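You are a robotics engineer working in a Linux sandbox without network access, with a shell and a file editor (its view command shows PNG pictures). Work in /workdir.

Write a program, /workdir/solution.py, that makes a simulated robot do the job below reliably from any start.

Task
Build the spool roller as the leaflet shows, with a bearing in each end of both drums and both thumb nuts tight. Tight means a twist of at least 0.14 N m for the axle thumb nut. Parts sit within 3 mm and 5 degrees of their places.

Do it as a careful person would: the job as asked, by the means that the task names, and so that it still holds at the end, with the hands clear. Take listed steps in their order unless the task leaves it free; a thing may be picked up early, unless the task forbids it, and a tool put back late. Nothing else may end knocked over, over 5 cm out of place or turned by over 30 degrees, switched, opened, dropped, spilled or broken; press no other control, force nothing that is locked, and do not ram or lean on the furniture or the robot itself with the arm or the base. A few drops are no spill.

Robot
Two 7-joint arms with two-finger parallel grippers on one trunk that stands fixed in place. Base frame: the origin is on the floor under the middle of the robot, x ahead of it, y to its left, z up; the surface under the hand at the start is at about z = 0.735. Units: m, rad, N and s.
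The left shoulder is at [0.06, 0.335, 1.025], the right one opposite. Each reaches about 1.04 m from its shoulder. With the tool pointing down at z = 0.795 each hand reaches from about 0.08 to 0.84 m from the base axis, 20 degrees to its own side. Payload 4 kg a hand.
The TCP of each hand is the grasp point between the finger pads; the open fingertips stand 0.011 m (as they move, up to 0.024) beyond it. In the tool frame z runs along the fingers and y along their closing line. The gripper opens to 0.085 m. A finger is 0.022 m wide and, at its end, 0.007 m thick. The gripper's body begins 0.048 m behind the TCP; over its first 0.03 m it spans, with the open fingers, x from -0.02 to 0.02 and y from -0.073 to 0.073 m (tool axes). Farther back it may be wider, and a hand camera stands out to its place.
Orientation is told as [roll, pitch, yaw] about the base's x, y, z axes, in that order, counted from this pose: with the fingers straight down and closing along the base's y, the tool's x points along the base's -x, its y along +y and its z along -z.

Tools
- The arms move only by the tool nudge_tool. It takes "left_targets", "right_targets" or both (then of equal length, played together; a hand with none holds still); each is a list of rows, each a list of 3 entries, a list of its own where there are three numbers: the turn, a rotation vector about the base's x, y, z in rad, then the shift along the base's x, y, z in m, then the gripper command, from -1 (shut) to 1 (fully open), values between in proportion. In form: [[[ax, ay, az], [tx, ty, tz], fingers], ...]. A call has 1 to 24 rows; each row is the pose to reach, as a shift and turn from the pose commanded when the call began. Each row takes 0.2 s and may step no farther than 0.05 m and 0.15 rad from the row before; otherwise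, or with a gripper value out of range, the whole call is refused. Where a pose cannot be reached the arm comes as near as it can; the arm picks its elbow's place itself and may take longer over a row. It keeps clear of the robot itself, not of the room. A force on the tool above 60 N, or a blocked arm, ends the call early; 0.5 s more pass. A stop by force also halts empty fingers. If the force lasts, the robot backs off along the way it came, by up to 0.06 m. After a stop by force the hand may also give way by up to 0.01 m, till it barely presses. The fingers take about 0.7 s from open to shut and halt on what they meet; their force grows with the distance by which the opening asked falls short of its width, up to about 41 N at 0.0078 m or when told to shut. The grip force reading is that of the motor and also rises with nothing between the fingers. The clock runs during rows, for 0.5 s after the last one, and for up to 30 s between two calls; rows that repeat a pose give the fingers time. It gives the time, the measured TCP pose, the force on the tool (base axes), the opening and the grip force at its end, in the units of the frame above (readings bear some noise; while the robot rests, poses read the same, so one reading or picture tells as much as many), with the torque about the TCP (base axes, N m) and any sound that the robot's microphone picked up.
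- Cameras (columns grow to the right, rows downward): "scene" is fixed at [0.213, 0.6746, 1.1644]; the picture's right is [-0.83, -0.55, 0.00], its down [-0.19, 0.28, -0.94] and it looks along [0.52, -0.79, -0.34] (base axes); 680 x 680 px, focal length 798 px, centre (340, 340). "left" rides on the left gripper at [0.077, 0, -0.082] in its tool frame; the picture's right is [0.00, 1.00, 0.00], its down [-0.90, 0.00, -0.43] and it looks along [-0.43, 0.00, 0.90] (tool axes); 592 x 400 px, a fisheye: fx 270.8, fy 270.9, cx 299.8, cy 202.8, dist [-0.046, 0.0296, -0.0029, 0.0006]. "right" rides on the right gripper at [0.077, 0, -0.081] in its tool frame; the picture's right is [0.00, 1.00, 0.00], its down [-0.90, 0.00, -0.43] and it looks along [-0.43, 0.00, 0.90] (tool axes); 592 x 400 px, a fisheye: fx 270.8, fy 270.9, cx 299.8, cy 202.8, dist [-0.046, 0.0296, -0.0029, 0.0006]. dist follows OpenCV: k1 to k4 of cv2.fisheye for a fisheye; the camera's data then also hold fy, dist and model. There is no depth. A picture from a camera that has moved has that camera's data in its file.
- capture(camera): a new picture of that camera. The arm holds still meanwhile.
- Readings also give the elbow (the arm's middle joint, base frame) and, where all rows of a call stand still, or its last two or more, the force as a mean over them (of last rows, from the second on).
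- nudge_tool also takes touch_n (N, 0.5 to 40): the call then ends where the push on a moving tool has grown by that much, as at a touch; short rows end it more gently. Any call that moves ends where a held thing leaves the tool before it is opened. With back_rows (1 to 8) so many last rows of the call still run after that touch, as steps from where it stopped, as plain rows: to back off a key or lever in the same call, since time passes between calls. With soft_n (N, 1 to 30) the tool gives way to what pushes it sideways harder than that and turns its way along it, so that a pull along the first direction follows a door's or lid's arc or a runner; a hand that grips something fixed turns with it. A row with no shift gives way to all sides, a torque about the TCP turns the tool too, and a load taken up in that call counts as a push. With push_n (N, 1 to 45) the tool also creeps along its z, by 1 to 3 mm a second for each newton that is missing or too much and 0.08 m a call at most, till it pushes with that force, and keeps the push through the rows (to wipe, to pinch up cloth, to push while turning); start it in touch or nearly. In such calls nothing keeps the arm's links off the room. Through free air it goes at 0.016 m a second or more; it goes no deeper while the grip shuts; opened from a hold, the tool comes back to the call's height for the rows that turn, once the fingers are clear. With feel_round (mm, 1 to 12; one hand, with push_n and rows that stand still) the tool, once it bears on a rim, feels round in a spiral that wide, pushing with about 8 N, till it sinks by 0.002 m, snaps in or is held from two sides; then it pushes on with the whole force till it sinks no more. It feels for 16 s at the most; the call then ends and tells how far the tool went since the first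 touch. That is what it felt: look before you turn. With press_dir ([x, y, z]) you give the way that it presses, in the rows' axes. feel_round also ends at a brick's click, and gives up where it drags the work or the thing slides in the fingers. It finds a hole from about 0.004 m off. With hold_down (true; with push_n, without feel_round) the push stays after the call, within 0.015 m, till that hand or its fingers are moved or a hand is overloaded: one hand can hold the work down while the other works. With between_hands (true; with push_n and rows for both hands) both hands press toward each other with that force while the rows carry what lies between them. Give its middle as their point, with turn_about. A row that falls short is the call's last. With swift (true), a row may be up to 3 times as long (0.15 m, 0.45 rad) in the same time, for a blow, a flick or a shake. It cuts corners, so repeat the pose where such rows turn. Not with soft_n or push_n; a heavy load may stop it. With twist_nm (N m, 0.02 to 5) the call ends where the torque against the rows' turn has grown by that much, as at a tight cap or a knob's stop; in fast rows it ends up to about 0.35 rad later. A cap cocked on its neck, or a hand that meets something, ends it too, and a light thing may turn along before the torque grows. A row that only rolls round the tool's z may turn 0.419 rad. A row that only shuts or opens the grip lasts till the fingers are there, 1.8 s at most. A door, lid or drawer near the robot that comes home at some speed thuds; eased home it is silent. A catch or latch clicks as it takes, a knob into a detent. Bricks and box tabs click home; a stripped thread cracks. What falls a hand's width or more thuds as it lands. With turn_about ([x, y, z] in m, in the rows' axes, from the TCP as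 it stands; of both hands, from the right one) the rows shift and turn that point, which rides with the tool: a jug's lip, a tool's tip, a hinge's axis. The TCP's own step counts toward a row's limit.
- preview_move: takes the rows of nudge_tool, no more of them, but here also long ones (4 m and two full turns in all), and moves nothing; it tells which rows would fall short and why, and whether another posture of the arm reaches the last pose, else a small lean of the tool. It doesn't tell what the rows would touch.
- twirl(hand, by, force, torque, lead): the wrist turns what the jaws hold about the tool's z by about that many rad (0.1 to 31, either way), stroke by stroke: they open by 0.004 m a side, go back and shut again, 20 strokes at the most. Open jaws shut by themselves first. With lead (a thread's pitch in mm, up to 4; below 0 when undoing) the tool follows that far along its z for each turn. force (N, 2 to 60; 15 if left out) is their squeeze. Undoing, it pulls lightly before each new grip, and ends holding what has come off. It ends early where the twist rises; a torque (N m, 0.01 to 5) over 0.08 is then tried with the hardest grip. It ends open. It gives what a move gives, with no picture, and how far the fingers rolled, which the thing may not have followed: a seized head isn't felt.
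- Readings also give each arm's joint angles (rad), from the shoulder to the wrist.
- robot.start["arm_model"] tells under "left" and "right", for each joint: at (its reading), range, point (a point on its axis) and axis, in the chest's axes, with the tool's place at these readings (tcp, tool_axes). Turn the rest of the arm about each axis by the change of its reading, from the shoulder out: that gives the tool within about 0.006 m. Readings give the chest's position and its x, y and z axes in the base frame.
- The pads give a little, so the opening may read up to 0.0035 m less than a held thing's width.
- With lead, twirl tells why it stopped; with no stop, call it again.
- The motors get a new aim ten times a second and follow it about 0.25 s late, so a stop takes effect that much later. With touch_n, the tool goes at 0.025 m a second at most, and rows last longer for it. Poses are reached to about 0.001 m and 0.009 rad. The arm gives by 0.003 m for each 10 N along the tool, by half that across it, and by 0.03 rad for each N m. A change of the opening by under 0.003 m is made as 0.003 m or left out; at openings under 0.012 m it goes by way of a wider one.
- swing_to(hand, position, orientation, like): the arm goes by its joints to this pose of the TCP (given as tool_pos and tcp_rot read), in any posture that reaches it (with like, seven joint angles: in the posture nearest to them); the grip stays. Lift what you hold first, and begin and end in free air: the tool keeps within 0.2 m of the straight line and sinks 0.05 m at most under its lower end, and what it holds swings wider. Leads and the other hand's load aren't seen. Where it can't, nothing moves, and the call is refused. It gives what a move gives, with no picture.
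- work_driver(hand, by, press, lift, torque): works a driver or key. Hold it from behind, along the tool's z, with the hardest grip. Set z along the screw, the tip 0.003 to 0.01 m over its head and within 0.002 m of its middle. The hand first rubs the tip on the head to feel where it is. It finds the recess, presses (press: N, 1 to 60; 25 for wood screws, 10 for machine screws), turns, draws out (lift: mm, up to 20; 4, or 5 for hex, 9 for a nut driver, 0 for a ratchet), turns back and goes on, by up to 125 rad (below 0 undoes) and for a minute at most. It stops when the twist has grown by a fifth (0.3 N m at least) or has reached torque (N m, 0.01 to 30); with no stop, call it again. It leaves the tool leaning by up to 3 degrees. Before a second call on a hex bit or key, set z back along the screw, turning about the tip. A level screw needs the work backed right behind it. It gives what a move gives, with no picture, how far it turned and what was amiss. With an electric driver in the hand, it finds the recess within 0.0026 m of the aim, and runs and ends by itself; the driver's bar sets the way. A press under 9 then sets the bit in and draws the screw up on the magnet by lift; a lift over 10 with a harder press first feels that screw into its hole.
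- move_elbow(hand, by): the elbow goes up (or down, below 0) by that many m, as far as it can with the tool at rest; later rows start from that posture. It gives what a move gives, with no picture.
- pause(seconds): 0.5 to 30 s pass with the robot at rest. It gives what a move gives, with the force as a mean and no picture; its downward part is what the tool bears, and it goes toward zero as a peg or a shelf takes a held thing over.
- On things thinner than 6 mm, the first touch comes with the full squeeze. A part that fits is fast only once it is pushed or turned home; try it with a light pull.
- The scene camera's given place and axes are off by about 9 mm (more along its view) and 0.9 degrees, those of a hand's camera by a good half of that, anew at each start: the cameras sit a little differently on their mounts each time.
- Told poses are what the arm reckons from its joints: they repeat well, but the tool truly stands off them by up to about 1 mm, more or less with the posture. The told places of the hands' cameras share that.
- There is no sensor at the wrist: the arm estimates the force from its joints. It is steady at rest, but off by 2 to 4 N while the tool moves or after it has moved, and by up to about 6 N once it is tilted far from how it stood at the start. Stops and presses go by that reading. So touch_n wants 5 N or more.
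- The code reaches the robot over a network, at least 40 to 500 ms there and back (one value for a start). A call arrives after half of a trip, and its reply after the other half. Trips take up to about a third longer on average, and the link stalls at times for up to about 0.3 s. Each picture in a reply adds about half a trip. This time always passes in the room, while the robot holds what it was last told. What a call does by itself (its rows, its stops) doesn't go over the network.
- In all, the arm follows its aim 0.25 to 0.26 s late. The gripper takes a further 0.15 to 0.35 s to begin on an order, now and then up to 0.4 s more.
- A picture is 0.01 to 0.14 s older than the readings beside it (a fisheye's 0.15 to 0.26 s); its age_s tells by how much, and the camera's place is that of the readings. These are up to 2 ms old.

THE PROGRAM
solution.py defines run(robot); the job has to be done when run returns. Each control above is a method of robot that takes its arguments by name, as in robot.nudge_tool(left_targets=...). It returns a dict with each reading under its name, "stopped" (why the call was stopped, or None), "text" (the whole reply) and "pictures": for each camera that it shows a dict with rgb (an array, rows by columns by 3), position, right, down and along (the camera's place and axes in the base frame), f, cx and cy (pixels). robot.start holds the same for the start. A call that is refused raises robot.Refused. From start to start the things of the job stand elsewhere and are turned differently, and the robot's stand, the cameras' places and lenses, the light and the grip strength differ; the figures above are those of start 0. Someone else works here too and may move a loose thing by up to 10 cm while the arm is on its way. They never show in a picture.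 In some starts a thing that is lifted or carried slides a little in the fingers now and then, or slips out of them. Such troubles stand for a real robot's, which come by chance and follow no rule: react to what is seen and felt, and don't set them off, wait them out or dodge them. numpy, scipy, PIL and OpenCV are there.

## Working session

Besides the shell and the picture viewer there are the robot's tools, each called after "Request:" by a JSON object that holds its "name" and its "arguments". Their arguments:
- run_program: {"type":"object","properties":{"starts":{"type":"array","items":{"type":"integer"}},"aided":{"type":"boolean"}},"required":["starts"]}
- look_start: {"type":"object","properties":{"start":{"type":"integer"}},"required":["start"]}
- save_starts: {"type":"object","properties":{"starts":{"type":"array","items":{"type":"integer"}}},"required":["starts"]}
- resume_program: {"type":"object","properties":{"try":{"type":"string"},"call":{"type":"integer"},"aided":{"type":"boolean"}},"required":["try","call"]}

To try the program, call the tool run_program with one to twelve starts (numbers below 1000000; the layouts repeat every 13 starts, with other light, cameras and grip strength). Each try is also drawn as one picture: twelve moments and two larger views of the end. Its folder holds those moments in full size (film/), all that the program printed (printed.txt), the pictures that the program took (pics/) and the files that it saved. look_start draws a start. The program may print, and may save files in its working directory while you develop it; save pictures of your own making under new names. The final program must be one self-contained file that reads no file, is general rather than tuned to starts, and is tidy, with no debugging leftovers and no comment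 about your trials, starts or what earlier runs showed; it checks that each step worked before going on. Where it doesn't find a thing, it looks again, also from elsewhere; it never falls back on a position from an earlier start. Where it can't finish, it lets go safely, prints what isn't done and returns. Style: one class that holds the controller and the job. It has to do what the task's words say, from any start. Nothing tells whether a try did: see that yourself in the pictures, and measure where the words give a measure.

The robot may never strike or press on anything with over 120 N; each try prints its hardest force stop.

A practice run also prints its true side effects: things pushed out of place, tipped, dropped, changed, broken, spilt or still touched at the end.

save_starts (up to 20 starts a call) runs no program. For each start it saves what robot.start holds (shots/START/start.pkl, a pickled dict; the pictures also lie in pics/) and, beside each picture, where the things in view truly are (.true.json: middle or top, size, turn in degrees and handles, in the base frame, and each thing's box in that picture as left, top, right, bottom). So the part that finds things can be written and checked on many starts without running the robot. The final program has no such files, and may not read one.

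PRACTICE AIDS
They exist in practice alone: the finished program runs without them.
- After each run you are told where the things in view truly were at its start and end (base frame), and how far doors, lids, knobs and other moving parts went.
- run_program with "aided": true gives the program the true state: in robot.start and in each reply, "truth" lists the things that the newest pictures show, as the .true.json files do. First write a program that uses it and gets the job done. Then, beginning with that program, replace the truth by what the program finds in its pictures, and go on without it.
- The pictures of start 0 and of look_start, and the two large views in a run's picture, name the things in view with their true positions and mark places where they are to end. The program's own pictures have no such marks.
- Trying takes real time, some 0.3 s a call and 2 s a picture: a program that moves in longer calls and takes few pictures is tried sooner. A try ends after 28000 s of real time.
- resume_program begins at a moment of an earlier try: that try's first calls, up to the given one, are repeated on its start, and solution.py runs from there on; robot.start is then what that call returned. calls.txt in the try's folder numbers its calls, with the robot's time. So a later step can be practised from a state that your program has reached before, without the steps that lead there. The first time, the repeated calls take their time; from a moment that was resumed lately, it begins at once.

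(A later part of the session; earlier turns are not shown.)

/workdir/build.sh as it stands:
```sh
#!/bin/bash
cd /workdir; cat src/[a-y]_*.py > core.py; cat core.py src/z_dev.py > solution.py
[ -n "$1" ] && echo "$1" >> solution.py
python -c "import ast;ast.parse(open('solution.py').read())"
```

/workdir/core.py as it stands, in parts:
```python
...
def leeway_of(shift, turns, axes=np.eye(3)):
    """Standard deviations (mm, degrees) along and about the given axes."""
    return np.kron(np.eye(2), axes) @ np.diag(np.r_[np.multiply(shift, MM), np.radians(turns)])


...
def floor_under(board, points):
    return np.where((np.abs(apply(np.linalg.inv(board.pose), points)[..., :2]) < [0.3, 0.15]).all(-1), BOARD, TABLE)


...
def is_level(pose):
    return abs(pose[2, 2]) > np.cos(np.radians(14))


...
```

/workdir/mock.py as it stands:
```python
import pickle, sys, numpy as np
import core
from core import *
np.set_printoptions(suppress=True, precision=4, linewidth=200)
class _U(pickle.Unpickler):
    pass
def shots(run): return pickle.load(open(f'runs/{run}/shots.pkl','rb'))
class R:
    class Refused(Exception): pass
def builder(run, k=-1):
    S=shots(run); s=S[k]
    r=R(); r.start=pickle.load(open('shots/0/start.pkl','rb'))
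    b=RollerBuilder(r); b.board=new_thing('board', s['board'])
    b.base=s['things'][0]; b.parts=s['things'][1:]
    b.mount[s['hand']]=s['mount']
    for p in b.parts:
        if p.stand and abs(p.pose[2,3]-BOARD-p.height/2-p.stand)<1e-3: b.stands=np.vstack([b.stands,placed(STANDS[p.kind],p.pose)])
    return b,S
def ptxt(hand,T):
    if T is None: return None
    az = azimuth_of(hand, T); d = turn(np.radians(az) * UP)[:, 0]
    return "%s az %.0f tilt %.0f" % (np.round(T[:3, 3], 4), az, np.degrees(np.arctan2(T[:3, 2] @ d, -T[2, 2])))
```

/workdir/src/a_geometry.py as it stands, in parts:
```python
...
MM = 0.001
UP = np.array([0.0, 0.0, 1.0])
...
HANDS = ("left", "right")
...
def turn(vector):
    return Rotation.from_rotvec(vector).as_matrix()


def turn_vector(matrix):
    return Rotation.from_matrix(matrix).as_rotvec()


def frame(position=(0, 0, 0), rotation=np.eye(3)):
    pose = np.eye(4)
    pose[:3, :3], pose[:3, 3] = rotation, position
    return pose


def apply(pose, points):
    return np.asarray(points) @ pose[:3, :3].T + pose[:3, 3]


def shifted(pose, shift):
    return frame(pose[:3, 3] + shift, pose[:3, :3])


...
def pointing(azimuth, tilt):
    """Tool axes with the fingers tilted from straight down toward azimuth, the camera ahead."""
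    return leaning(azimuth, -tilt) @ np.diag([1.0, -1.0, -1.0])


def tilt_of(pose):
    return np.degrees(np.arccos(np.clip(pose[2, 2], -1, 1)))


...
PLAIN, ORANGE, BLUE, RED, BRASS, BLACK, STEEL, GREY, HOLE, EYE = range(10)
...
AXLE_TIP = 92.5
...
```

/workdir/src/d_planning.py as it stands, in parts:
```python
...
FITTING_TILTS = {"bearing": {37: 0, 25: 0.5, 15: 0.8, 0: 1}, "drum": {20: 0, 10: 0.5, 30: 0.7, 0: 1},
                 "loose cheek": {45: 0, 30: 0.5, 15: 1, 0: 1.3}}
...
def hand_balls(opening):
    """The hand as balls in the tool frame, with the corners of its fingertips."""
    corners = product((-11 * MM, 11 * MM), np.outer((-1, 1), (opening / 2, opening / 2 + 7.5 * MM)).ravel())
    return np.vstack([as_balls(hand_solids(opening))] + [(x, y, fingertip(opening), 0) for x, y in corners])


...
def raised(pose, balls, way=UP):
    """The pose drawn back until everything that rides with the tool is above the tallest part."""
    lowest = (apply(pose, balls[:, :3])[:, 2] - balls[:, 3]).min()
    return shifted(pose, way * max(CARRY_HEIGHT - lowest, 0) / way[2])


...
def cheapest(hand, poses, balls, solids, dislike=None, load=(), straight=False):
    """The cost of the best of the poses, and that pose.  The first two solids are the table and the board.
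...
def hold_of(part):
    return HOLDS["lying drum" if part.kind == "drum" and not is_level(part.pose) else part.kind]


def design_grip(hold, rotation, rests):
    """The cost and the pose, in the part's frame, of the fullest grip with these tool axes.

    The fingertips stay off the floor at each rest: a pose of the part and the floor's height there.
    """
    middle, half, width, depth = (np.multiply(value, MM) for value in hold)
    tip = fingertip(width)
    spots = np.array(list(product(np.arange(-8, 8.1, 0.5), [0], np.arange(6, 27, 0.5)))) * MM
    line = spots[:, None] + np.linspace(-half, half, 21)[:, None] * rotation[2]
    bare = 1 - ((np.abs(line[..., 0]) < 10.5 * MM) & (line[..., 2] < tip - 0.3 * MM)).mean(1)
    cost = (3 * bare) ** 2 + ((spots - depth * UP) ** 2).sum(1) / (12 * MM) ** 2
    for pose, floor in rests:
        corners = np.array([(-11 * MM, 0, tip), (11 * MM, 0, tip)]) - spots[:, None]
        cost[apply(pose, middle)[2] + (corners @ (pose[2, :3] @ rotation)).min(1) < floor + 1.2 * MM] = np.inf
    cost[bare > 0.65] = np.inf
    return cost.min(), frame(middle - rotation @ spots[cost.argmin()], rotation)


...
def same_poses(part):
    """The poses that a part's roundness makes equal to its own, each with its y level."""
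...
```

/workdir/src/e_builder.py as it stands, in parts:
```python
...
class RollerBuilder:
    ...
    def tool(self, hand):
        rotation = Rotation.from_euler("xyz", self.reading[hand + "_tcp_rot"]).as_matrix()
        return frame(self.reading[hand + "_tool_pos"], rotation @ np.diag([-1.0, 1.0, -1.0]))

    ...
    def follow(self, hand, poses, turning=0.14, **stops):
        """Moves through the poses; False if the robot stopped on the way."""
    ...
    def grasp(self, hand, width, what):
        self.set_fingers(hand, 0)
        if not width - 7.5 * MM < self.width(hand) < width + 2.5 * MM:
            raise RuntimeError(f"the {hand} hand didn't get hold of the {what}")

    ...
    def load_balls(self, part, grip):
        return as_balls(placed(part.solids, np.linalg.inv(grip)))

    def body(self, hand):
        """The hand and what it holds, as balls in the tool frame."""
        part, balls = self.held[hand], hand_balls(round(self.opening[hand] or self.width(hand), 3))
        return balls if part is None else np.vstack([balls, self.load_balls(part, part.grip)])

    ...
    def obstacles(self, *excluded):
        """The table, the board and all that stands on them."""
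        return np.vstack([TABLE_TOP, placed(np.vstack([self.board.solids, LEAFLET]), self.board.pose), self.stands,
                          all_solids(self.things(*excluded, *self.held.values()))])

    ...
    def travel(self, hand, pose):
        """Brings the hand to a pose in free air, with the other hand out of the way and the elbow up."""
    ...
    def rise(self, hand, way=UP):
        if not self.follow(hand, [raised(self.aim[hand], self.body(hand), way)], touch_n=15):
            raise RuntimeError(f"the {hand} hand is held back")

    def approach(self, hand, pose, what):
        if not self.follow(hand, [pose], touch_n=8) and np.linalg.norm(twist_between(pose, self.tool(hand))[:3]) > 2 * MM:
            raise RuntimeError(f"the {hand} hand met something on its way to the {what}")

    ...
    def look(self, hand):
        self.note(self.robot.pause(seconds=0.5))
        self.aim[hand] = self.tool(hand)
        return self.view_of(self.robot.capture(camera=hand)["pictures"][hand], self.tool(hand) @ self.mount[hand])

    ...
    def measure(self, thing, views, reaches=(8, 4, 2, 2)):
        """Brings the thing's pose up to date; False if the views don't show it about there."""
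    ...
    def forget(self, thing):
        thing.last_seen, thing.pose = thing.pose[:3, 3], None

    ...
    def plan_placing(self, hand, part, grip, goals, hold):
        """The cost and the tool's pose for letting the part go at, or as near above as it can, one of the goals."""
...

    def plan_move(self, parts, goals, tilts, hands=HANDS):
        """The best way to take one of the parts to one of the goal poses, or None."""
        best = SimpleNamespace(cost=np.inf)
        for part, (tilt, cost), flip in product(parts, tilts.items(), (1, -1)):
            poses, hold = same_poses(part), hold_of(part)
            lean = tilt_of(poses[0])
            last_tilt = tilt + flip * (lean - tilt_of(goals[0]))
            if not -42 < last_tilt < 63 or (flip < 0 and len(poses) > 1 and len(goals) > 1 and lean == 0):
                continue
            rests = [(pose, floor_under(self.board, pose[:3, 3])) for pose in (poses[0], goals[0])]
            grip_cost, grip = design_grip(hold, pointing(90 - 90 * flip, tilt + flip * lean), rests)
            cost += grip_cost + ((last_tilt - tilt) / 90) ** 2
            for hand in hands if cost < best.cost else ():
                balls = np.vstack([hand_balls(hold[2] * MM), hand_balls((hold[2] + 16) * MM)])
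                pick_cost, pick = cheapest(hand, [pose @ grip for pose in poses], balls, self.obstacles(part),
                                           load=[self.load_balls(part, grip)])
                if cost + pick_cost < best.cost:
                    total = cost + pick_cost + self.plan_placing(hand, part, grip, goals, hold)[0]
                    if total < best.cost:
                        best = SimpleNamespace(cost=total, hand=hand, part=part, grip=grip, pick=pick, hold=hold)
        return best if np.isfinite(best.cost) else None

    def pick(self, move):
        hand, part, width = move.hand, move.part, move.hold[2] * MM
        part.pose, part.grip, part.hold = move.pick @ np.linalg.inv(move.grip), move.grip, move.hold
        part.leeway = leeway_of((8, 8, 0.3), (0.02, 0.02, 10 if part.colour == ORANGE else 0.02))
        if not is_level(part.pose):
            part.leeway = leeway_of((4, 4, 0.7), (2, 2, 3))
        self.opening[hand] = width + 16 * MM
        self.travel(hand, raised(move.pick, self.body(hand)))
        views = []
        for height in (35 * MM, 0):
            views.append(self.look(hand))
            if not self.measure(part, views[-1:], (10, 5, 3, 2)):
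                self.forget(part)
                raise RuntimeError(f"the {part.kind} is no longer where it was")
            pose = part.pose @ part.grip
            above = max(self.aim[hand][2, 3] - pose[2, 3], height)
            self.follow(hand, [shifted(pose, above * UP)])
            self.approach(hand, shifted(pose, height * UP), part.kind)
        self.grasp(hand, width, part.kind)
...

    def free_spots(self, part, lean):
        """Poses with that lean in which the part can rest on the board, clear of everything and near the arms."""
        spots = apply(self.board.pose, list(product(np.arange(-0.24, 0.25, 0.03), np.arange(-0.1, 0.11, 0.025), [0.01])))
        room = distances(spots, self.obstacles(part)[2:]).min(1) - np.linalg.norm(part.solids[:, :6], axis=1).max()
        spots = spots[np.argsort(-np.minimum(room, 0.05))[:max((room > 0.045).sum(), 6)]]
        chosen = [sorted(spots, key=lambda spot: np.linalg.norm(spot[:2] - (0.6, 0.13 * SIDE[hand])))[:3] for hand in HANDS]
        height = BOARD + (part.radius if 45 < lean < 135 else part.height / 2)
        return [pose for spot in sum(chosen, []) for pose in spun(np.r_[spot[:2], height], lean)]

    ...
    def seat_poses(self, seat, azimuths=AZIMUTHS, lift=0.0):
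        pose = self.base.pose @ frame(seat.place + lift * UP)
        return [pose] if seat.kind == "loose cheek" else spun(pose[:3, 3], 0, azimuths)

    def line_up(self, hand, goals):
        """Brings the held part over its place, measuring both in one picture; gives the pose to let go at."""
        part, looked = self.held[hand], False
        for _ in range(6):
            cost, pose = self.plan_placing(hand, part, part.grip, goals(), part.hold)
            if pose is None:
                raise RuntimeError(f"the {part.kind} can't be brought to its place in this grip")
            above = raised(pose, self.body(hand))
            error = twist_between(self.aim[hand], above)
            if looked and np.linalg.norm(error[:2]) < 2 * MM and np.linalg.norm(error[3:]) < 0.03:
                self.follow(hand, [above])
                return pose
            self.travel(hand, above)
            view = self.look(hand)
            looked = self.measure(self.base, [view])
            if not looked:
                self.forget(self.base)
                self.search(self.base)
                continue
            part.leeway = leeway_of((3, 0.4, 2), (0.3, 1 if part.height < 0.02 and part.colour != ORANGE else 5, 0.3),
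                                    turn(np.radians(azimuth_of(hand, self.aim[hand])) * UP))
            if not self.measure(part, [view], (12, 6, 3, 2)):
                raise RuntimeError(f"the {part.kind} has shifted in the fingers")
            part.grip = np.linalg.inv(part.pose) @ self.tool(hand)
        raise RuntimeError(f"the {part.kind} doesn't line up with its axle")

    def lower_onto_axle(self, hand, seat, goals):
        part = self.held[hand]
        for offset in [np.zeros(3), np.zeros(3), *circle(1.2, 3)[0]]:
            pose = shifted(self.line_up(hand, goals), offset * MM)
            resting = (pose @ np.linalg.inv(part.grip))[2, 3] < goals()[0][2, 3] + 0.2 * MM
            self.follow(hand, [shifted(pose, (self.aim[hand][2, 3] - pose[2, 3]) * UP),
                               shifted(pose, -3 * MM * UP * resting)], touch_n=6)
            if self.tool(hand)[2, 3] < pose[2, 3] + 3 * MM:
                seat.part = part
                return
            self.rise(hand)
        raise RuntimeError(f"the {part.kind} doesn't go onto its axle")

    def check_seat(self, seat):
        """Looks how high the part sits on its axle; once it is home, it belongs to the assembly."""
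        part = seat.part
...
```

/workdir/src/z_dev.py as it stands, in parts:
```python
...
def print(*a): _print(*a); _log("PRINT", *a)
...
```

View /workdir/v/a.png

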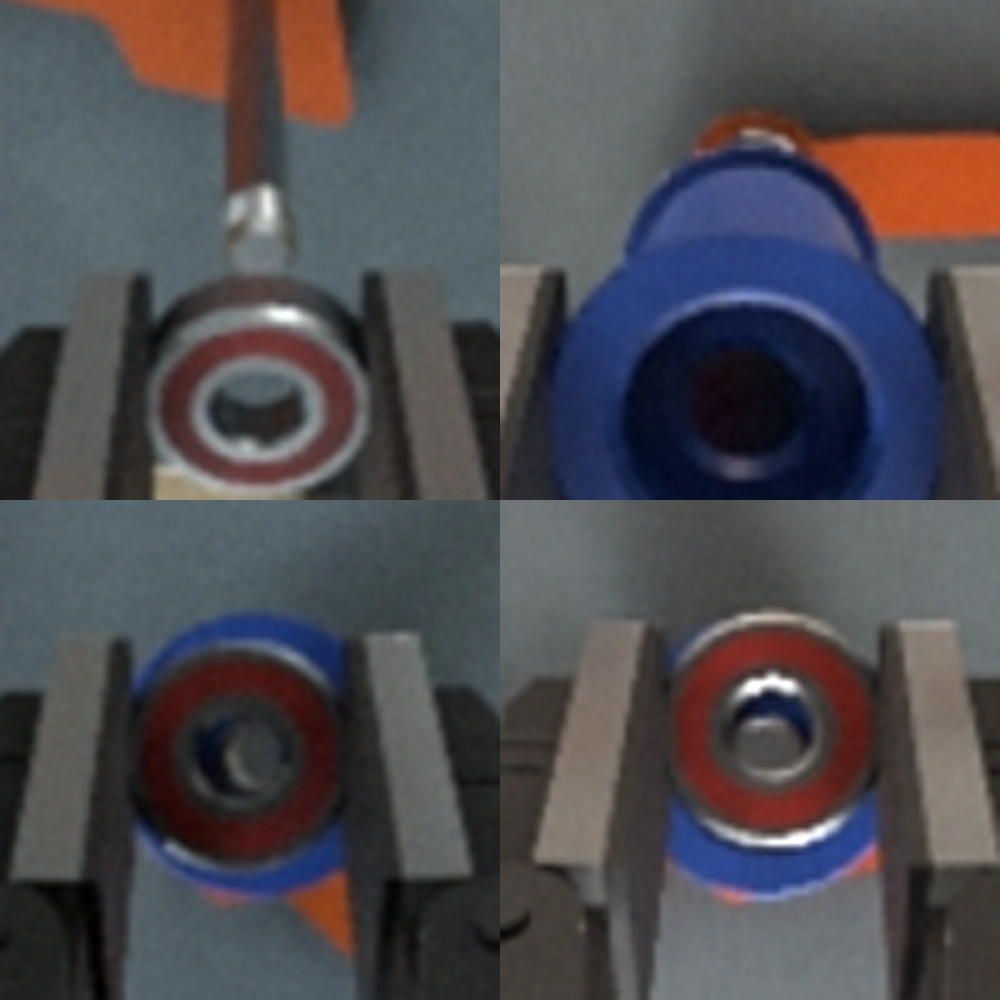

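```bash
cd /workdir && python - <<'EOF'
import re
p='src/e_builder.py'; s=open(p).read()
old=s[s.index('    def plan_move(self'):s.index('    def free_spots(self')]
new='''    def plan_move(self, parts, goals, tilts, hands=HANDS):
        """The best way to take one of the parts to one of the goal poses, or None.

        The hand may take a cheek with a little roll to the side, which the cheek follows as the fingers shut.
        """
        best = SimpleNamespace(cost=np.inf)
        rolls = (0, 3, -3, 6, -6, 10, -10) if parts and parts[0].colour == ORANGE else (0,)
        for part, roll, (tilt, cost), flip in product(parts, rolls, tilts.items(), (1, -1)):
            poses, hold = same_poses(part), hold_of(part)
            lean = tilt_of(poses[0])
            last_tilt = tilt + flip * (lean - tilt_of(goals[0]))
            if not -42 < last_tilt < 63 or (flip < 0 and len(poses) > 1 and len(goals) > 1 and lean == 0):
                continue
            rolled = frame(rotation=turn([np.radians(roll), 0, 0]))
            rests = [(pose, floor_under(self.board, pose[:3, 3])) for pose in (poses[0] @ rolled, goals[0])]
            grip_cost, grip = design_grip(hold, pointing(90 - 90 * flip, tilt + flip * lean), rests)
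            cost += grip_cost + ((last_tilt - tilt) / 90) ** 2 + (roll / 5) ** 2
            for hand in hands if cost < best.cost else ():
                balls = np.vstack([hand_balls(hold[2] * MM), hand_balls((hold[2] + 16) * MM)])
                pick_cost, pick = cheapest(hand, [pose @ rolled @ grip for pose in poses], balls, self.obstacles(part),
                                           load=[self.load_balls(part, grip)])
                if cost + pick_cost < best.cost:
                    total = cost + pick_cost + self.plan_placing(hand, part, grip, goals, hold)[0]
                    if total < best.cost:
                        best = SimpleNamespace(cost=total, hand=hand, part=part, grip=grip, pick=pick, hold=hold,
                                               rolled=rolled)
        return best if np.isfinite(best.cost) else None

    def pick(self, move):
        hand, part, width = move.hand, move.part, move.hold[2] * MM
        part.pose, part.hold = move.pick @ np.linalg.inv(move.rolled @ move.grip), move.hold
        part.leeway = leeway_of((8, 8, 0.05), (0.02, 0.02, 10 if part.colour == ORANGE else 0.02))
        if not is_level(part.pose):
            part.leeway = leeway_of((4, 4, 0.3), (2, 2, 3))
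        self.opening[hand] = width + 16 * MM
        self.travel(hand, raised(move.pick, self.body(hand)))
        for height in (35 * MM, 0):
            if not self.measure(part, [self.look(hand)], (10, 5, 3, 2)):
                self.forget(part)
                raise RuntimeError(f"the {part.kind} is no longer where it was")
            pose = part.pose @ move.rolled @ move.grip
            self.follow(hand, [shifted(pose, max(self.aim[hand][2, 3] - pose[2, 3], height) * UP)])
            self.approach(hand, shifted(pose, height * UP), part.kind)
        self.grasp(hand, width, part.kind)
        part.grip = np.linalg.inv(part.pose @ move.rolled) @ self.tool(hand)
        self.held[hand] = part
        self.rise(hand)

'''
s=s.replace(old,new)
s=s.replace('''        if not self.follow(hand, [raised(self.aim[hand], self.body(hand), way)], touch_n=15):
            raise''','''        pose = raised(self.aim[hand], self.body(hand), way)
        if pose[2, 3] > self.aim[hand][2, 3] + 2 * MM and not self.follow(hand, [pose], touch_n=15):
            raise''')
s=s.replace('''            part.leeway = leeway_of((3, 0.4, 2), (0.3, 1 if part.height < 0.02 and part.colour != ORANGE else 5, 0.3),
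''','''            part.leeway = leeway_of((3, 0.4, 0.05), (0.3, 1 if part.height < 0.02 and part.colour != ORANGE else 5, 0.3),
''')
s=s.replace('''                seat.part = part
                return
            self.rise(hand)
''','''                seat.part = part
                return
            sag = part.pose[2, 3] - part.height / 2 - apply(self.base.pose, AXLE_TIP * MM * UP)[2]
            if sag > 1 * MM:
                part.grip = np.linalg.inv(shifted(part.pose, -sag * UP)) @ self.tool(hand)
            self.rise(hand)
''')
open(p,'w').write(s)
p='src/d_planning.py'; s=open(p).read()
s=s.replace('''        corners = np.array([(-11 * MM, 0, tip), (11 * MM, 0, tip)]) - spots[:, None]
''','''        corners = np.array(list(product((-11 * MM, 11 * MM), np.multiply((-1, 1), width / 2 + 16 * MM), [tip]))) - spots[:, None]
''')
open(p,'w').write(s)
EOF
./build.sh; cat > t20.py <<'EOF'
from mock import *
import time
b,S=builder('013_start0')
part=[p for p in b.parts if p.kind=='loose cheek'][0]
seat=b.seats[6]; goals=b.seat_poses(seat)
t=time.time(); m=b.plan_move([part],goals,FITTING_TILTS['loose cheek']); print(time.time()-t,m.hand,m.cost,ptxt(m.hand,m.pick),np.degrees(turn_vector(m.rolled[:3,:3])),np.linalg.inv(m.grip)[:3,3])
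EOF
python t20.py
```

```text
0.19826245307922363 left 3.912573187574804 [0.7885 0.0332 0.7736] az -90 tilt 45 [3. 0. 0.] [-0.0015 -0.0019  0.02  ]
```

Request:
{"name": "run_program", "arguments": {"starts": [13,23,24,4], "aided": true}}

```text
start 13: the program ran to its end; ended at 494 s after 288 calls; force stops 0; side effects: none; picture: runs/014_start13/film.png
truly, at the start (base frame, m): drum bearing middle [0.635, 0.155, 0.756], turned -90.0 degrees; roller drum middle [0.652, 0.312, 0.783], turned 20.0 degrees; drum bearing middle [0.655, 0.215, 0.756], turned -90.0 degrees; drum bearing middle [0.635, -0.115, 0.756], turned -90.0 degrees; roller drum middle [0.782, -0.252, 0.783], turned 103.0 degrees; drum bearing middle [0.655, -0.175, 0.756], turned -90.0 degrees; loose cheek middle [0.786, 0.02, 0.758], turned -90.0 degrees; axle thumb nut middle [0.593, 0.132, 0.753], turned 152.0 degrees; axle thumb nut middle [0.546, -0.079, 0.747], turned -108.0 degrees
truly, at the end (base frame, m): roller drum middle [0.672, 0.072, 0.791], turned 19.0 degrees; roller drum middle [0.67, -0.029, 0.791], turned 103.0 degrees; loose cheek middle [0.667, 0.022, 0.832], turned -91.0 degrees; axle thumb nut middle [0.672, 0.072, 0.848], turned -61.0 degrees; axle thumb nut middle [0.546, -0.079, 0.747], turned -108.0 degrees; axle cheek middle [0.667, 0.022, 0.794], turned -91.0 degrees; spool roller kit board middle [0.705, 0.02, 0.746], turned -90.0 degrees; leaflet middle [0.976, 0.038, 0.868], turned -89.0 degrees
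lower bearing 1: in place
lower bearing 2: in place
drum 1: in place
drum 2: in place
upper bearing 1: in place
upper bearing 2: in place
loose cheek: in place
thumb nut 1: row 1 steps farther than a row can; nothing moved
thumb nut 1: the left hand is held back
thumb nut 1: the left hand was stopped on its way
thumb nut 1: the left hand was stopped on its way
thumb nut 1: the left hand was stopped on its way
thumb nut 1: the left hand was stopped on its way
thumb nut 1: the left hand was stopped on its way
thumb nut 1: the left hand was stopped on its way
gave up on the thumb nut 1
the left hand was stopped on its way
Not done: thumb nut 1, thumb nut 2

start 23: the program ran to its end; ended at 422 s after 272 calls; force stops 0; side effects: roller cheek is still touched; picture: runs/014_start23/film.png
truly, at the start (base frame, m): drum bearing middle [0.635, 0.155, 0.756], turned -90.0 degrees; roller drum middle [0.723, 0.305, 0.783], turned -168.0 degrees; drum bearing middle [0.655, 0.215, 0.756], turned -90.0 degrees; drum bearing middle [0.635, -0.115, 0.756], turned -90.0 degrees; roller drum middle [0.682, -0.231, 0.783], turned -74.0 degrees; drum bearing middle [0.655, -0.175, 0.756], turned -90.0 degrees; loose cheek middle [0.786, 0.02, 0.758], turned -90.0 degrees; axle thumb nut middle [0.736, 0.125, 0.753], turned 102.0 degrees; axle thumb nut middle [0.584, -0.108, 0.753], turned 162.0 degrees; axle cheek middle [0.666, 0.02, 0.794], turned -90.0 degrees
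truly, at the end (base frame, m): roller drum middle [0.671, 0.07, 0.791], turned -168.0 degrees; drum bearing middle [0.671, 0.07, 0.825], turned -104.0 degrees; roller drum middle [0.67, -0.03, 0.791], turned -68.0 degrees; drum bearing middle [0.67, -0.03, 0.825], turned -91.0 degrees; loose cheek middle [0.669, 0.128, 0.879], turned -90.0 degrees; axle thumb nut middle [0.736, 0.125, 0.753], turned 102.0 degrees; axle thumb nut middle [0.584, -0.108, 0.753], turned 162.0 degrees; axle cheek middle [0.666, 0.02, 0.794], turned -90.0 degrees; spool roller kit board middle [0.705, 0.02, 0.746], turned -90.0 degrees; leaflet middle [0.973, 0.007, 0.868], turned -93.0 degrees
lower bearing 1: in place
lower bearing 2: in place
drum 1: in place
drum 2: in place
upper bearing 1: in place
upper bearing 2: in place
loose cheek: the loose cheek doesn't line up with its axle
loose cheek: there is no place to put the loose cheek down
loose cheek: there is no place to put the loose cheek down
loose cheek: there is no place to put the loose cheek down
loose cheek: there is no place to put the loose cheek down
loose cheek: there is no place to put the loose cheek down
loose cheek: there is no place to put the loose cheek down
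loose cheek: there is no place to put the loose cheek down
gave up on the loose cheek
there is no place to put the loose cheek down
Not done: loose cheek, thumb nut 1, thumb nut 2

start 24: the program ran to its end; ended at 400 s after 253 calls; force stops 0; side effects: roller cheek is still touched; picture: runs/014_start24/film.png
truly, at the start (base frame, m): drum bearing middle [0.585, 0.105, 0.756], turned -90.0 degrees; roller drum middle [0.712, 0.248, 0.783], turned -8.0 degrees; drum bearing middle [0.605, 0.165, 0.756], turned -90.0 degrees; drum bearing middle [0.585, -0.165, 0.756], turned -90.0 degrees; roller drum middle [0.753, -0.202, 0.783], turned -67.0 degrees; drum bearing middle [0.605, -0.225, 0.756], turned -90.0 degrees; loose cheek middle [0.736, -0.03, 0.758], turned -90.0 degrees; axle thumb nut middle [0.537, 0.017, 0.753], turned -125.0 degrees; axle thumb nut middle [0.673, -0.066, 0.753], turned -27.0 degrees; axle cheek middle [0.616, -0.03, 0.794], turned -90.0 degrees
truly, at the end (base frame, m): drum bearing middle [0.62, 0.02, 0.825], turned -95.0 degrees; roller drum middle [0.62, 0.021, 0.791], turned -8.0 degrees; roller drum middle [0.62, -0.079, 0.791], turned -67.0 degrees; drum bearing middle [0.62, -0.079, 0.825], turned -85.0 degrees; loose cheek middle [0.618, 0.079, 0.884], turned -90.0 degrees; axle thumb nut middle [0.537, 0.017, 0.753], turned -125.0 degrees; axle thumb nut middle [0.673, -0.066, 0.753], turned -27.0 degrees; axle cheek middle [0.616, -0.03, 0.794], turned -90.0 degrees; spool roller kit board middle [0.655, -0.03, 0.746], turned -90.0 degrees; leaflet middle [0.925, -0.024, 0.868], turned -90.0 degrees
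lower bearing 1: in place
lower bearing 2: in place
drum 1: in place
drum 2: in place
upper bearing 1: in place
upper bearing 2: in place
loose cheek: the loose cheek doesn't line up with its axle
loose cheek: there is no place to put the loose cheek down
loose cheek: there is no place to put the loose cheek down
loose cheek: there is no place to put the loose cheek down
loose cheek: there is no place to put the loose cheek down
loose cheek: there is no place to put the loose cheek down
loose cheek: there is no place to put the loose cheek down
loose cheek: there is no place to put the loose cheek down
gave up on the loose cheek
there is no place to put the loose cheek down
Not done: loose cheek, thumb nut 1, thumb nut 2

start 4: the program ran to its end; ended at 464 s after 275 calls; force stops 0; side effects: roller cheek is still touched; picture: runs/014_start4/film.png
truly, at the start (base frame, m): drum bearing middle [0.765, -0.205, 0.756], turned 90.0 degrees; roller drum middle [0.59, -0.293, 0.783], turned -139.0 degrees; drum bearing middle [0.745, -0.265, 0.756], turned 90.0 degrees; drum bearing middle [0.765, 0.065, 0.756], turned 90.0 degrees; roller drum middle [0.62, 0.125, 0.783], turned -31.0 degrees; drum bearing middle [0.745, 0.125, 0.756], turned 90.0 degrees; loose cheek middle [0.614, -0.07, 0.758], turned 90.0 degrees; axle thumb nut middle [0.842, -0.205, 0.753], turned -102.0 degrees; axle thumb nut middle [0.69, 0.052, 0.753], turned 90.0 degrees; leaflet middle [0.44, -0.07, 0.868], turned 90.0 degrees; spool roller kit board middle [0.695, -0.07, 0.746], turned 90.0 degrees; axle cheek middle [0.734, -0.07, 0.794], turned 90.0 degrees
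truly, at the end (base frame, m): roller drum middle [0.73, -0.119, 0.791], turned -139.0 degrees; drum bearing middle [0.73, -0.019, 0.825], turned 89.0 degrees; roller drum middle [0.73, -0.019, 0.791], turned -31.0 degrees; drum bearing middle [0.73, -0.119, 0.825], turned 60.0 degrees; loose cheek middle [0.603, 0.411, 0.959], turned 169.0 degrees; axle thumb nut middle [0.842, -0.205, 0.753], turned -102.0 degrees; axle thumb nut middle [0.69, 0.052, 0.753], turned 90.0 degrees; axle cheek middle [0.734, -0.069, 0.794], turned 90.0 degrees; spool roller kit board middle [0.695, -0.07, 0.746], turned 90.0 degrees; leaflet middle [0.44, -0.07, 0.868], turned 90.0 degrees
lower bearing 1: in place
lower bearing 2: in place
drum 1: in place
drum 2: in place
upper bearing 1: in place
upper bearing 2: in place
loose cheek: the loose cheek doesn't line up with its axle
loose cheek: there is no place to put the loose cheek down
loose cheek: there is no place to put the loose cheek down
loose cheek: there is no place to put the loose cheek down
loose cheek: there is no place to put the loose cheek down
loose cheek: there is no place to put the loose cheek down
loose cheek: there is no place to put the loose cheek down
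loose cheek: there is no place to put the loose cheek down
gave up on the loose cheek
there is no place to put the loose cheek down
Not done: loose cheek, thumb nut 1, thumb nut 2
```

```bash
cd /workdir && cat > lg.sh <<'EOF'
#!/bin/bash
# lg.sh run "seat name" [nlines] [skip]
awk -v s="== $2" 'index($0,s)==1{f=1} f' runs/$1/dev.log | sed -E 's/ elbow \[.*//; s/stopped in row ([0-9]+) \([a-z]+ hand\): the force on the tool changed.*/TOUCH/; s/ +/ /g; s/\[ /[/g' | cut -c1-${W:-175} | tail -n +$((${4:-0}+1)) | head -n ${3:-60}
EOF
chmod +x lg.sh; ./lg.sh 014_start23 "loose cheek" 34; echo; ./lg.sh 014_start13 "loose cheek" 110
```

```text
== loose cheek
 plan 0.3s loose cheek left cost 3.82 [0.7875 0.0331 0.7736] az -90 tilt 45 point [-1.5 0. 20. ]
 302.3 go r [0.6013 -0.4097 0.9792] az 10 tilt 15 err [1.3 0.3 -0.8] 0.004 w 40.3 f 0 F [0.6, 0.3, -0.1] Tz 0.06 
 305.6 go l [0.7874 0.0333 0.8852] az -90 tilt 45 err [-0.1 0.2 0. ] 0.001 w 37.2 f 0 F [0.5, -0.7, -2.4] Tz -0.14 
 look #36 left (pick)
 measure loose cheek match 0.87 at [0.7901 0.0204 0.7585] lean 0.0 yaw -89.9 moved [0. 0.3 0. ] [-0. -0. 0.1] TRUE err [0.1 0.4 0.5] tilt 0 yaw -90.0
 307.6 pick l [0.7871 0.0334 0.8852] az -90 tilt 45 err [-0.4 -0. -0.1] 0.002 w 37.2 f 0 F [-0.3, -0.3, -1.9] Tz -0.11 
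 311.2 approach l [0.7881 0.0335 0.8088] az -90 tilt 45 err [0.6 0.1 0.2] 0.003 w 37.2 f 0 F [-0.4, -2.0, -2.3] Tz -0.02 
 look #37 left (pick)
 measure loose cheek match 0.81 at [0.7899 0.02 0.7585] lean 0.0 yaw -90.0 moved [-0.3 -0.4 0. ] [-0. 0. -0.1] TRUE err [-0.1 0. 0.5] tilt 0 yaw -90.0
 313.4 pick l [0.7876 0.033 0.8085] az -90 tilt 45 err [0.4 -0.1 0.2] 0.006 w 37.2 f 0 F [-0.7, -2.0, -0.8] Tz 0.05 
 315.4 approach l [0.7869 0.0332 0.7736] az -90 tilt 45 err [-0.3 0.1 0. ] 0.006 w 37.2 f 0 F [-0.1, -1.3, -2.2] Tz -0.08 
 316.8 set_finge l [0.7868 0.0336 0.7744] az -90 tilt 45 err [-0.4 0.5 0.8] 0.008 w 22.3 f 30 F [-0.4, -1.7, -1.1] Tz -0.15 
 321.8 rise l [0.7869 0.0326 0.8868] az -90 tilt 45 err [-0.3 -0.5 1.1] 0.008 w 22.3 f 30 F [0.3, -1.6, -3.0] Tz -0.11 
 323.2 go l [0.6676 0.0341 0.886 ] az -91 tilt 45 err [-0.6 0.2 1.1] 0.012 w 22.3 f 29 F [-0.2, -1.7, -2.4] Tz 0.05 
 look #38 left (line_up)
 measure axle cheek match 0.46 at [0.6702 0.02 0.7495] lean 0.0 yaw -90.1 moved [-0.1 -0.3 -0. ] [0. -0. 0.4] TRUE err [0.2 0. 0. ] tilt 0 yaw -90.0
 measure loose cheek match 0.87 at [0.6699 0.021 0.8689] lean 0.6 yaw -90.8 moved [-0.1 0.4 -0. ] [-0.8 0.1 -0.1] TRUE err [-0.1 0.1 -0.1] tilt 3 yaw -91.0
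 325.2 line_up l [0.6683 0.0326 0.885 ] az -90 tilt 44 err [0.2 -0.4 -0. ] 0.005 w 22.3 f 30 F [-0.4, -0.7, -2.4] Tz 0.01 
 327.8 lower_ont l [0.6687 0.0334 0.8528] az -90 tilt 44 err [0.6 0.4 7.1] 0.004 w 22.3 f 30 F [-1.1, -1.3, -1.8] Tz 0.07 TOUCH
 329.6 rise l [0.6684 0.0324 0.8858] az -90 tilt 44 err [-0.3 -1. 0.8] 0.002 w 22.3 f 29 F [-0.3, -1.0, -3.0] Tz 0.01 
 330.4 go l [0.6683 0.0326 0.8854] az -90 tilt 44 err [0.2 -0.4 0.4] 0.008 w 22.3 f 30 F [-0.3, -0.7, -3.5] Tz 0.10 
 look #39 left (line_up)
 measure axle cheek match 0.47 at [0.6693 0.02 0.7495] lean 0.0 yaw -89.1 moved [-0.9 -0. -0. ] [0. -0. 1.1] TRUE err [-0.7 -0.1 0. ] tilt 0 yaw -90.0
 measure loose cheek match 0.90 at [0.6704 0.0195 0.8694] lean 0.5 yaw -89.8 moved [-0. -0. -0.] [-0.2 0. -0. ] TRUE err [0.4 0.5 -0.6] tilt 3 yaw -90.0
 332.4 line_up l [0.6663 0.0326 0.8853] az -89 tilt 44 err [-0.7 -0.2 0.2] 0.006 w 22.3 f 30 F [0.1, -1.2, -2.0] Tz -0.04 
 334.6 lower_ont l [0.6666 0.0327 0.8619] az -89 tilt 44 err [-0.4 -0.1 16.1] 0.004 w 22.3 f 30 F [-1.0, -0.3, -2.2] Tz 0.11 TOUCH
 336.1 rise l [0.6666 0.0325 0.8853] az -89 tilt 44 err [0. -0.2 0.2] 0.002 w 22.3 f 30 F [-0.9, -1.3, -2.2] Tz 0.03 
 336.8 go l [0.6664 0.0321 0.8844] az -89 tilt 44 err [-0.6 -0.7 -0.7] 0.005 w 22.3 f 30 F [-0.9, -1.6, -2.9] Tz -0.01 
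 look #40 left (line_up)
 measure axle cheek match 0.46 at [0.6686 0.0192 0.7495] lean 0.0 yaw -88.4 moved [-0.8 -0.8 -0. ] [0. -0. 0.6] TRUE err [-1.4 -0.9 0. ] tilt 0 yaw -90.0
 measure loose cheek match 0.89 at [0.6689 0.0196 0.8685] lean 0.3 yaw -88.8 moved [-0. 0.1 -0. ] [-0.4 0. -0. ] TRUE err [-0.1 0.5 -0.5] tilt 3 yaw -89.0
 338.8 line_up l [0.6664 0.0324 0.8859] az -89 tilt 44 err [0.3 0.5 0.7] 0.009 w 22.3 f 30 F [-1.1, -1.4, -1.9] Tz 0.16 
 341.1 lower_ont l [0.6672 0.0333 0.8604] az -89 tilt 44 err [0.5 0.4 14.5] 0.011 w 22.0 f 30 F [-1.3, -2.2, -1.2] Tz 0.09 TOUCH

== loose cheek
 plan 0.3s loose cheek left cost 3.84 [0.7875 0.0328 0.7736] az -90 tilt 45 point [-1.5 0. 20. ]
 322.0 go l [0.7879 0.0331 0.8851] az -90 tilt 45 err [0.4 0.3 -0.1] 0.006 w 37.6 f 0 F [-1.7, -1.8, -1.4] Tz 0.15 
 look #37 left (pick)
 measure loose cheek match 0.89 at [0.7898 0.0201 0.7585] lean 0.0 yaw -90.1 moved [-0.4 0.3 0. ] [-0. 0. -0.1] TRUE err [-0.2 0.1 0.5] tilt 0 yaw -90.0
 324.8 pick l [0.786 0.0321 0.8847] az -90 tilt 45 err [-1.2 -1. -0.3] 0.002 w 37.6 f 0 F [-0.6, -1.4, -1.4] Tz 0.09 
 328.5 approach l [0.7869 0.0324 0.8085] az -90 tilt 45 err [-0.3 -0.7 -0.1] 0.001 w 37.6 f 0 F [0.5, -1.1, 0.7] Tz 0.25 
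 look #38 left (pick)
 measure loose cheek match 0.83 at [0.79 0.02 0.7585] lean 0.0 yaw -90.0 moved [0.2 -0. 0. ] [-0. -0. 0.1] TRUE err [-0. 0. 0.5] tilt 0 yaw -90.0
 330.6 pick l [0.7869 0.0325 0.8084] az -90 tilt 45 err [-0.4 -0.6 0. ] 0.003 w 37.6 f 0 F [0.5, -1.0, 0.6] Tz 0.25 
 332.8 approach l [0.7869 0.0335 0.7731] az -90 tilt 45 err [-0.4 0.4 -0.5] 0.003 w 37.6 f 0 F [-1.0, -1.6, 0.2] Tz 0.05 
 334.0 set_finge l [0.7871 0.0336 0.7736] az -90 tilt 45 err [-0.2 0.5 0. ] 0.003 w 22.4 f 21 F [-0.8, -1.4, 0.2] Tz 0.04 
 339.1 rise l [0.7873 0.0331 0.8866] az -90 tilt 45 err [-0. -0. 0.9] 0.003 w 22.4 f 21 F [-1.6, -1.9, -0.5] Tz 0.00 
 341.3 go l [0.6689 0.0336 0.8849] az -91 tilt 45 err [0.7 -0.9 0.1] 0.006 w 22.4 f 21 F [-0.9, -0.8, -1.0] Tz 0.18 
 look #39 left (line_up)
 MISSED axle cheek match 0.42 at [0.6701 0.0209 0.7495] lean 0.0 yaw -90.8 moved [0. 0. 0.] [0. 0. 0.] TRUE err [0.1 -0.1 0. ] tilt 0 yaw -91.0
 349.9 go l [0.6562 0.0359 0.9349] az -45 tilt 10 err [0.2 0.9 0.3] 0.007 w 22.4 f 21 F [-0.7, 0.3, -1.1] Tz 0.08 
 look #40 left (watch)
 353.6 go l [0.5818 0.1157 0.9016] az -60 tilt 37 err [-0.4 -1. -0.3] 0.006 w 22.4 f 21 F [-1.1, -1.4, -1.0] Tz 0.34 
 look #41 left (watch)
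 356.7 go l [0.5197 0.1055 0.9242] az -45 tilt 20 err [-0.6 0.6 0.6] 0.007 w 22.4 f 21 F [-1.0, -1.4, -0.9] Tz 0.11 
 look #42 left (watch)
 360.7 go l [0.656 0.035 0.9338] az -45 tilt 10 err [0.2 0.4 -0.8] 0.005 w 22.4 f 21 F [-1.1, 1.9, 0.6] Tz 0.00 
 look #43 left (watch)
 adopt axle cheek match 0.92 at [0.6699 0.0204 0.7495] lean 0.0 yaw -90.7 TRUE err [-0.1 -0.5 -0. ] tilt 0 yaw -91.0
 364.6 go l [0.6685 0.0331 0.886 ] az -91 tilt 45 err [0.5 -0.9 1.2] 0.004 w 22.4 f 20 F [-0.6, -1.0, -0.3] Tz -0.12 
 look #44 left (line_up)
 measure axle cheek match 0.52 at [0.6698 0.0214 0.7495] lean 0.0 yaw -90.3 moved [-0. 0.9 0. ] [0. -0. 0.4] TRUE err [-0.2 0.4 -0. ] tilt 0 yaw -91.0
 measure loose cheek match 0.82 at [0.6702 0.0199 0.8702] lean 0.4 yaw -90.8 moved [-0.2 0. -0. ] [-0.5 0.1 -0.2] TRUE err [-0.8 -0.1 0.3] tilt 3 yaw -91.0
 366.7 line_up l [0.6678 0.0344 0.8844] az -90 tilt 45 err [-0.1 -0.4 -0.4] 0.005 w 22.4 f 21 F [0.1, -0.6, -0.1] Tz 0.11 
 369.1 lower_ont l [0.6684 0.0346 0.8483] az -90 tilt 45 err [0.5 -0.2 3.5] 0.009 w 22.4 f 20 F [-0.5, -1.3, 5.6] Tz 0.09 
 370.9 set_finge l [0.6681 0.0346 0.8484] az -90 tilt 45 err [0.2 -0.2 3.6] 0.010 w 33.8 f 0 F [0.0, -1.4, 0.3] Tz 0.13 
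 373.1 rise l [0.6682 0.0348 0.8842] az -90 tilt 45 err [0.3 -0. -0. ] 0.002 w 33.8 f 0 F [0.1, -2.0, 0.1] Tz 0.01 
 375.4 go l [0.655 0.0356 0.8961] az -45 tilt 10 err [-0.7 0.1 0. ] 0.006 w 39.9 f 0 F [0.7, 0.4, -2.0] Tz 0.07 
 look #45 left (watch)
 measure axle cheek match 0.62 at [0.6699 0.021 0.7495] lean 0.0 yaw -90.6 moved [0.1 -0.3 0. ] [0. 0. -0.3] TRUE err [-0.1 0.1 0. ] tilt 0 yaw -91.0
 seat True loose cheek match 0.82 at [0.6703 0.0208 0.8326] lean 0.0 yaw -90.6 moved [0.4 -0.3 0.1] [-0. 0. 0.] TRUE err [-0.7 -0.2 0.6] tilt 0 yaw -91.0
PRINT loose cheek: in place
== thumb nut 1
 stroke left 0 127 -173
 378.8 go l [0.5787 0.1463 0.8962] az -45 tilt 10 err [0.4 0.3 0.1] 0.002 w 39.9 f 0 F [-0.6, 0.0, 0.5] Tz 0.07 
 look #46 left (watch)
 382.1 go l [0.5614 0.2481 0.897 ] az -75 tilt 37 err [0. 0.3 0.4] 0.008 w 39.9 f 0 F [0.1, -1.7, 0.3] Tz 0.06 
 look #47 left (watch)
 adopt nut match 0.91 at [0.5927 0.1317 0.753 ] lean 0.0 yaw 4.5 TRUE err [-0.3 -0.3 0. ] tilt 0 yaw 152.0
 386.1 go l [0.5992 0.41 0.9807] az -10 tilt 15 err [-0.8 0. 0.7] 0.005 w 39.9 f 0 F [-1.5, -0.4, -0.6] Tz -0.05 
 388.5 go r [0.5273 -0.0835 0.8956] az 15 tilt 10 err [-0. 1. -0.5] 0.005 w 40.7 f 0 F [-1.0, 2.2, -0.5] Tz -0.12 
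 look #48 right (watch)
 392.7 go r [0.4302 -0.0489 0.8967] az -15 tilt 37 err [-0.5 -0.6 0.1] 0.002 w 40.7 f 0 F [-0.1, 0.7, -2.7] Tz 0.09 
 look #49 right (watch)
 adopt nut match 0.83 at [0.5466 -0.0793 0.7468] lean 61.4 yaw 176.1 TRUE err [0.6 -0.3 -0.2] tilt 61 yaw -108.0
 plan 0.0s nut left cost 0.47 [0.5927 0.1317 0.7742] az -15 tilt 0 point [0. 0. 19.]
 397.7 go r [0.6005 -0.4098 0.9802] az 10 tilt 15 err [0.5 0.2 0.2] 0.002 w 40.7 f 0 F [-1.2, 0.9, 0.1] Tz 0.12 
 400.7 go l [0.5921 0.1316 0.8841] az -15 tilt -0 err [-0.6 -0.1 1.6] 0.006 w 39.9 f 0 F [-1.6, 0.7, 0.1] Tz -0.02 
 look #50 left (pick)
 measure nut match 0.89 at [0.5928 0.1324 0.753 ] lean 0.0 yaw 165.0 moved [0.1 0.7 0. ] [0. -0. 0.] TRUE err [-0.2 0.4 0. ] tilt 0 yaw 152.0
 403.6 pick l [0.593 0.1317 0.8828] az -15 tilt -0 err [0.2 -0.7 -1.1] 0.005 w 39.9 f 0 F [-1.9, 0.3, 0.9] Tz 0.09 
 407.1 approach l [0.5927 0.132 0.8078] az -15 tilt -0 err [-0.1 -0.4 -1.5] 0.004 w 39.9 f 0 F [0.4, 0.5, 0.8] Tz 0.26 
 look #51 left (pick)
 measure nut match 0.76 at [0.5927 0.1315 0.753 ] lean 0.0 yaw 165.0 moved [-0.1 -0.8 0. ] [0. 0. 0.] TRUE err [-0.3 -0.5 0. ] tilt 0 yaw 152.0
 409.2 pick l [0.5926 0.132 0.8082] az -15 tilt -0 err [-0.1 0.5 -0.1] 0.004 w 39.9 f 0 F [0.6, 0.5, 0.9] Tz 0.25 
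 411.2 approach l [0.5925 0.1319 0.774 ] az -15 tilt -0 err [-0.2 0.4 -0.3] 0.005 w 39.9 f 0 F [0.7, 0.1, 0.1] Tz 0.28 
 412.6 set_finge l [0.5925 0.132 0.7742] az -15 tilt 0 err [-0.2 0.5 -0.1] 0.007 w 23.9 f 21 F [0.0, 0.2, 0.3] Tz 0.08 
 417.8 rise l [0.5932 0.1319 0.8884] az -15 tilt 0 err [0.5 0.4 0.2] 0.009 w 23.9 f 21 F [-1.2, -0.3, -1.0] Tz 0.09 
 420.3 go l [0.6007 0.41 0.9797] az -10 tilt 15 err [0.7 0. -0.3] 0.007 w 23.9 f 20 F [-0.8, -1.4, 0.0] Tz 0.19 
 422.6 go r [0.5866 -0.1122 0.8832] az 45 tilt 50 err [0.3 -0.2 0.2] 0.005 w 56.6 f 0 F [-1.2, 1.5, -1.4] Tz -0.23 
 look #52 right (steady)
 measure axle cheek match 0.84 at [0.6708 0.0211 0.7495] lean 0.0 yaw -90.7 moved [0.9 0. 0. ] [0. 0. -0.1] TRUE err [0.8 0.1 0. ] tilt 0 yaw -91.0
 424.9 steady r [0.5877 -0.112 0.8834] az 45 tilt 50 err [0.6 -0.1 0.4] 0.005 w 56.6 f 0 F [-1.7, 2.8, -2.8] Tz -0.39 
 431.1 approach r [0.6633 -0.0353 0.7917] az 45 tilt 50 err [-0.4 0.1 -0.5] 0.010 w 56.6 f 0 F [0.3, 1.5, -1.7] Tz 0.10 
 433.0 set_finge r [0.6632 -0.0354 0.7921] az 45 tilt 50 err [-0.5 0. -0.1] 0.009 w 30.0 f 21 F [0.8, 1.9, -1.1] Tz 0.08 
 435.4 go l [0.6716 0.0716 0.8875] az -53 tilt 1 err [0.1 0.1 -0.7] 0.005 w 23.9 f 21 F [-0.3, -0.2, -0.7] Tz 0.10 
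 look #53 left (line_up)
 measure axle cheek match 0.77 at [0.6703 0.0207 0.7495] lean 0.0 yaw -90.8 moved [-0.5 -0.4 0. ] [0. 0. -0.1] TRUE err [0.3 -0.3 0. ] tilt 0 yaw -91.0
 measure nut match 0.77 at [0.671 0.0721 0.8669] lean 0.3 yaw 126.8 moved [-0.2 0.6 0. ] [0.1 0.1 -0. ] TRUE err [-1. 0.1 -0.1] tilt 1 yaw 113.0
 437.6 line_up l [0.671 0.0702 0.8879] az -53 tilt 0 err [-0.3 -0.3 -0.3] 0.006 w 23.9 f 21 F [-0.4, -0.4, -1.0] Tz 0.09 
 439.2 lower_ont l [0.6714 0.0703 0.8694] az -53 tilt 0 err [0.1 -0.2 2.2] 0.004 w 23.9 f 21 F [-2.0, 0.2, 4.5] Tz 0.11 
 442.6 turn_nut l [0.6716 0.0701 0.8694] az -114 tilt 0 err [0.5 -0.1 -0.6] 0.007 w 23.9 f 21 F [-0.7, -0.1, -1.0] Tz 0.13 
 twists 0.02 0.01
 445.6 turn_nut l [0.671 0.0702 0.8693] az -174 tilt 0 err [0.2 -0.1 -0.5] 0.008 w 23.9 f 21 F [0.0, 1.0, -0.3] Tz 0.08 
 twists -0.03 -0.01
 449.2 turn_nut l [0.671 0.0707 0.8692] az 135 tilt -0 err [0.3 0.1 -0.4] 0.149 w 23.9 f 21 F [1.4, 2.0, -0.2] Tz 0.18 
 twists 0.07 0.02
 450.1 turn_nut l [0.6709 0.0703 0.8696] az 135 tilt -0 err [-0.1 -0.5 -1. ] 1.195 w 23.9 f 22 F [1.4, 2.3, 0.1] Tz 0.11 
 twists 0.00 0.06
 450.9 turn_nut l [0.6704 0.0708 0.8695] az 135 tilt -0 err [-0.9 0.1 -0.9] 2.244 w 23.9 f 21 F [1.5, 2.1, 0.7] Tz 0.12 
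 twists 0.01 0.06
 452.1 set_finge l [0.6704 0.0708 0.8695] az 135 tilt -0 err [-0.9 0.1 -0.9] 2.235 w 36.5 f 0 F [1.2, 1.0, 1.4] Tz 0.13 
 look #54 left (fit_nut)
 measure axle cheek match 0.80 at [0.6704 0.0211 0.7495] lean 0.0 yaw -90.7 moved [0.2 0.4 0. ] [-0. 0. 0.1] TRUE err [0.4 0.2 0. ] tilt 0 yaw -91.0
 454.3 regrip_nu l [0.6706 0.0718 0.8694] az 135 tilt 0 err [-0.4 0.7 -1.1] 0.009 w 36.5 f 0 F [1.2, 0.3, 0.3] Tz 0.19 
 456.3 regrip_nu l [0.6695 0.0753 0.868 ] az 134 tilt -0 err [-1.5 4.2 -2.5] 0.136 w 36.5 f 0 F [-0.5, 0.6, 0.4] Tz 0.17 
 457.7 set_finge l [0.6691 0.075 0.8687] az 134 tilt -0 err [-1.9 3.9 -1.8] 0.134 w 23.9 f 20 F [-1.4, -1.8, 1.1] Tz 0.08 
 458.5 turn_nut l [0.6691 0.0752 0.8687] az 134 tilt -0 err [-1.9 4.1 -1.6] 1.181 w 23.9 f 21 F [-1.4, -2.4, 1.1] Tz 0.07 
 twists -0.01 0.01
 459.3 turn_nut l [0.6688 0.0755 0.8686] az 134 tilt -0 err [-2.2 4.4 -1.5] 2.228 w 23.9 f 21 F [-1.3, -3.1, 0.1] Tz 0.17 
 twists 0.09 0.03
 460.1 turn_nut l [0.6685 0.0756 0.8684] az 134 tilt -1 err [-2.5 4.5 -1.4] 3.016 w 23.9 f 21 F [-0.4, -3.0, 0.0] Tz 0.17 
 twists 0.09 0.03
 460.9 turn_nut l [0.6684 0.0757 0.8684] az 134 tilt -1 err [-2.6 4.6 -1.2] 1.968 w 23.9 f 21 F [-0.4, -3.2, 0.1] Tz 0.20 
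 twists 0.12 0.05
 461.7 turn_nut l [0.6681 0.0759 0.8684] az 134 tilt -1 err [-2.9 4.8 -1. ] 0.921 w 23.9 f 21 F [1.1, -4.5, 0.9] Tz 0.08 
 twists 0.00 0.05
 463.8 set_finge l [0.6681 0.0757 0.8684] az 134 tilt -1 err [-2.9 4.6 -1. ] 0.919 w 36.5 f 0 F [-0.3, -0.3, 0.5] Tz 0.06 
 look #55 left (fit_nut)
 measure axle cheek match 0.79 at [0.6706 0.0219 0.7495] lean 0.0 yaw -90.8 moved [0.2 0.8 0. ] [-0. 0. -0.1] TRUE err [-0.4 -0. 0. ] tilt 0 yaw -91.0
 465.9 regrip_nu l [0.6681 0.0755 0.8683] az 134 tilt -1 err [-3.2 3.6 -1.1] 0.012 w 36.5 f 0 F [-0.8, -0.8, 0.3] Tz 0.14 
 467.7 regrip_nu l [0.667 0.0785 0.8673] az 133 tilt -1 err [-4.3 6.6 -2.1] 0.119 w 36.5 f 0 F [-0.9, 0.1, 0.3] Tz 0.10 
 469.1 set_finge l [0.6666 0.0779 0.8675] az 133 tilt -1 err [-0.4 -0.6 0.2] 0.002 w 23.9 f 21 F [-1.7, -1.3, 1.2] Tz 0.08 
 469.9 turn_nut l [0.6666 0.0781 0.8675] az 133 tilt -1 err [-4.7 6.2 -1.7] 1.164 w 23.9 f 21 F [-1.9, -1.5, 2.2] Tz 0.09 
```

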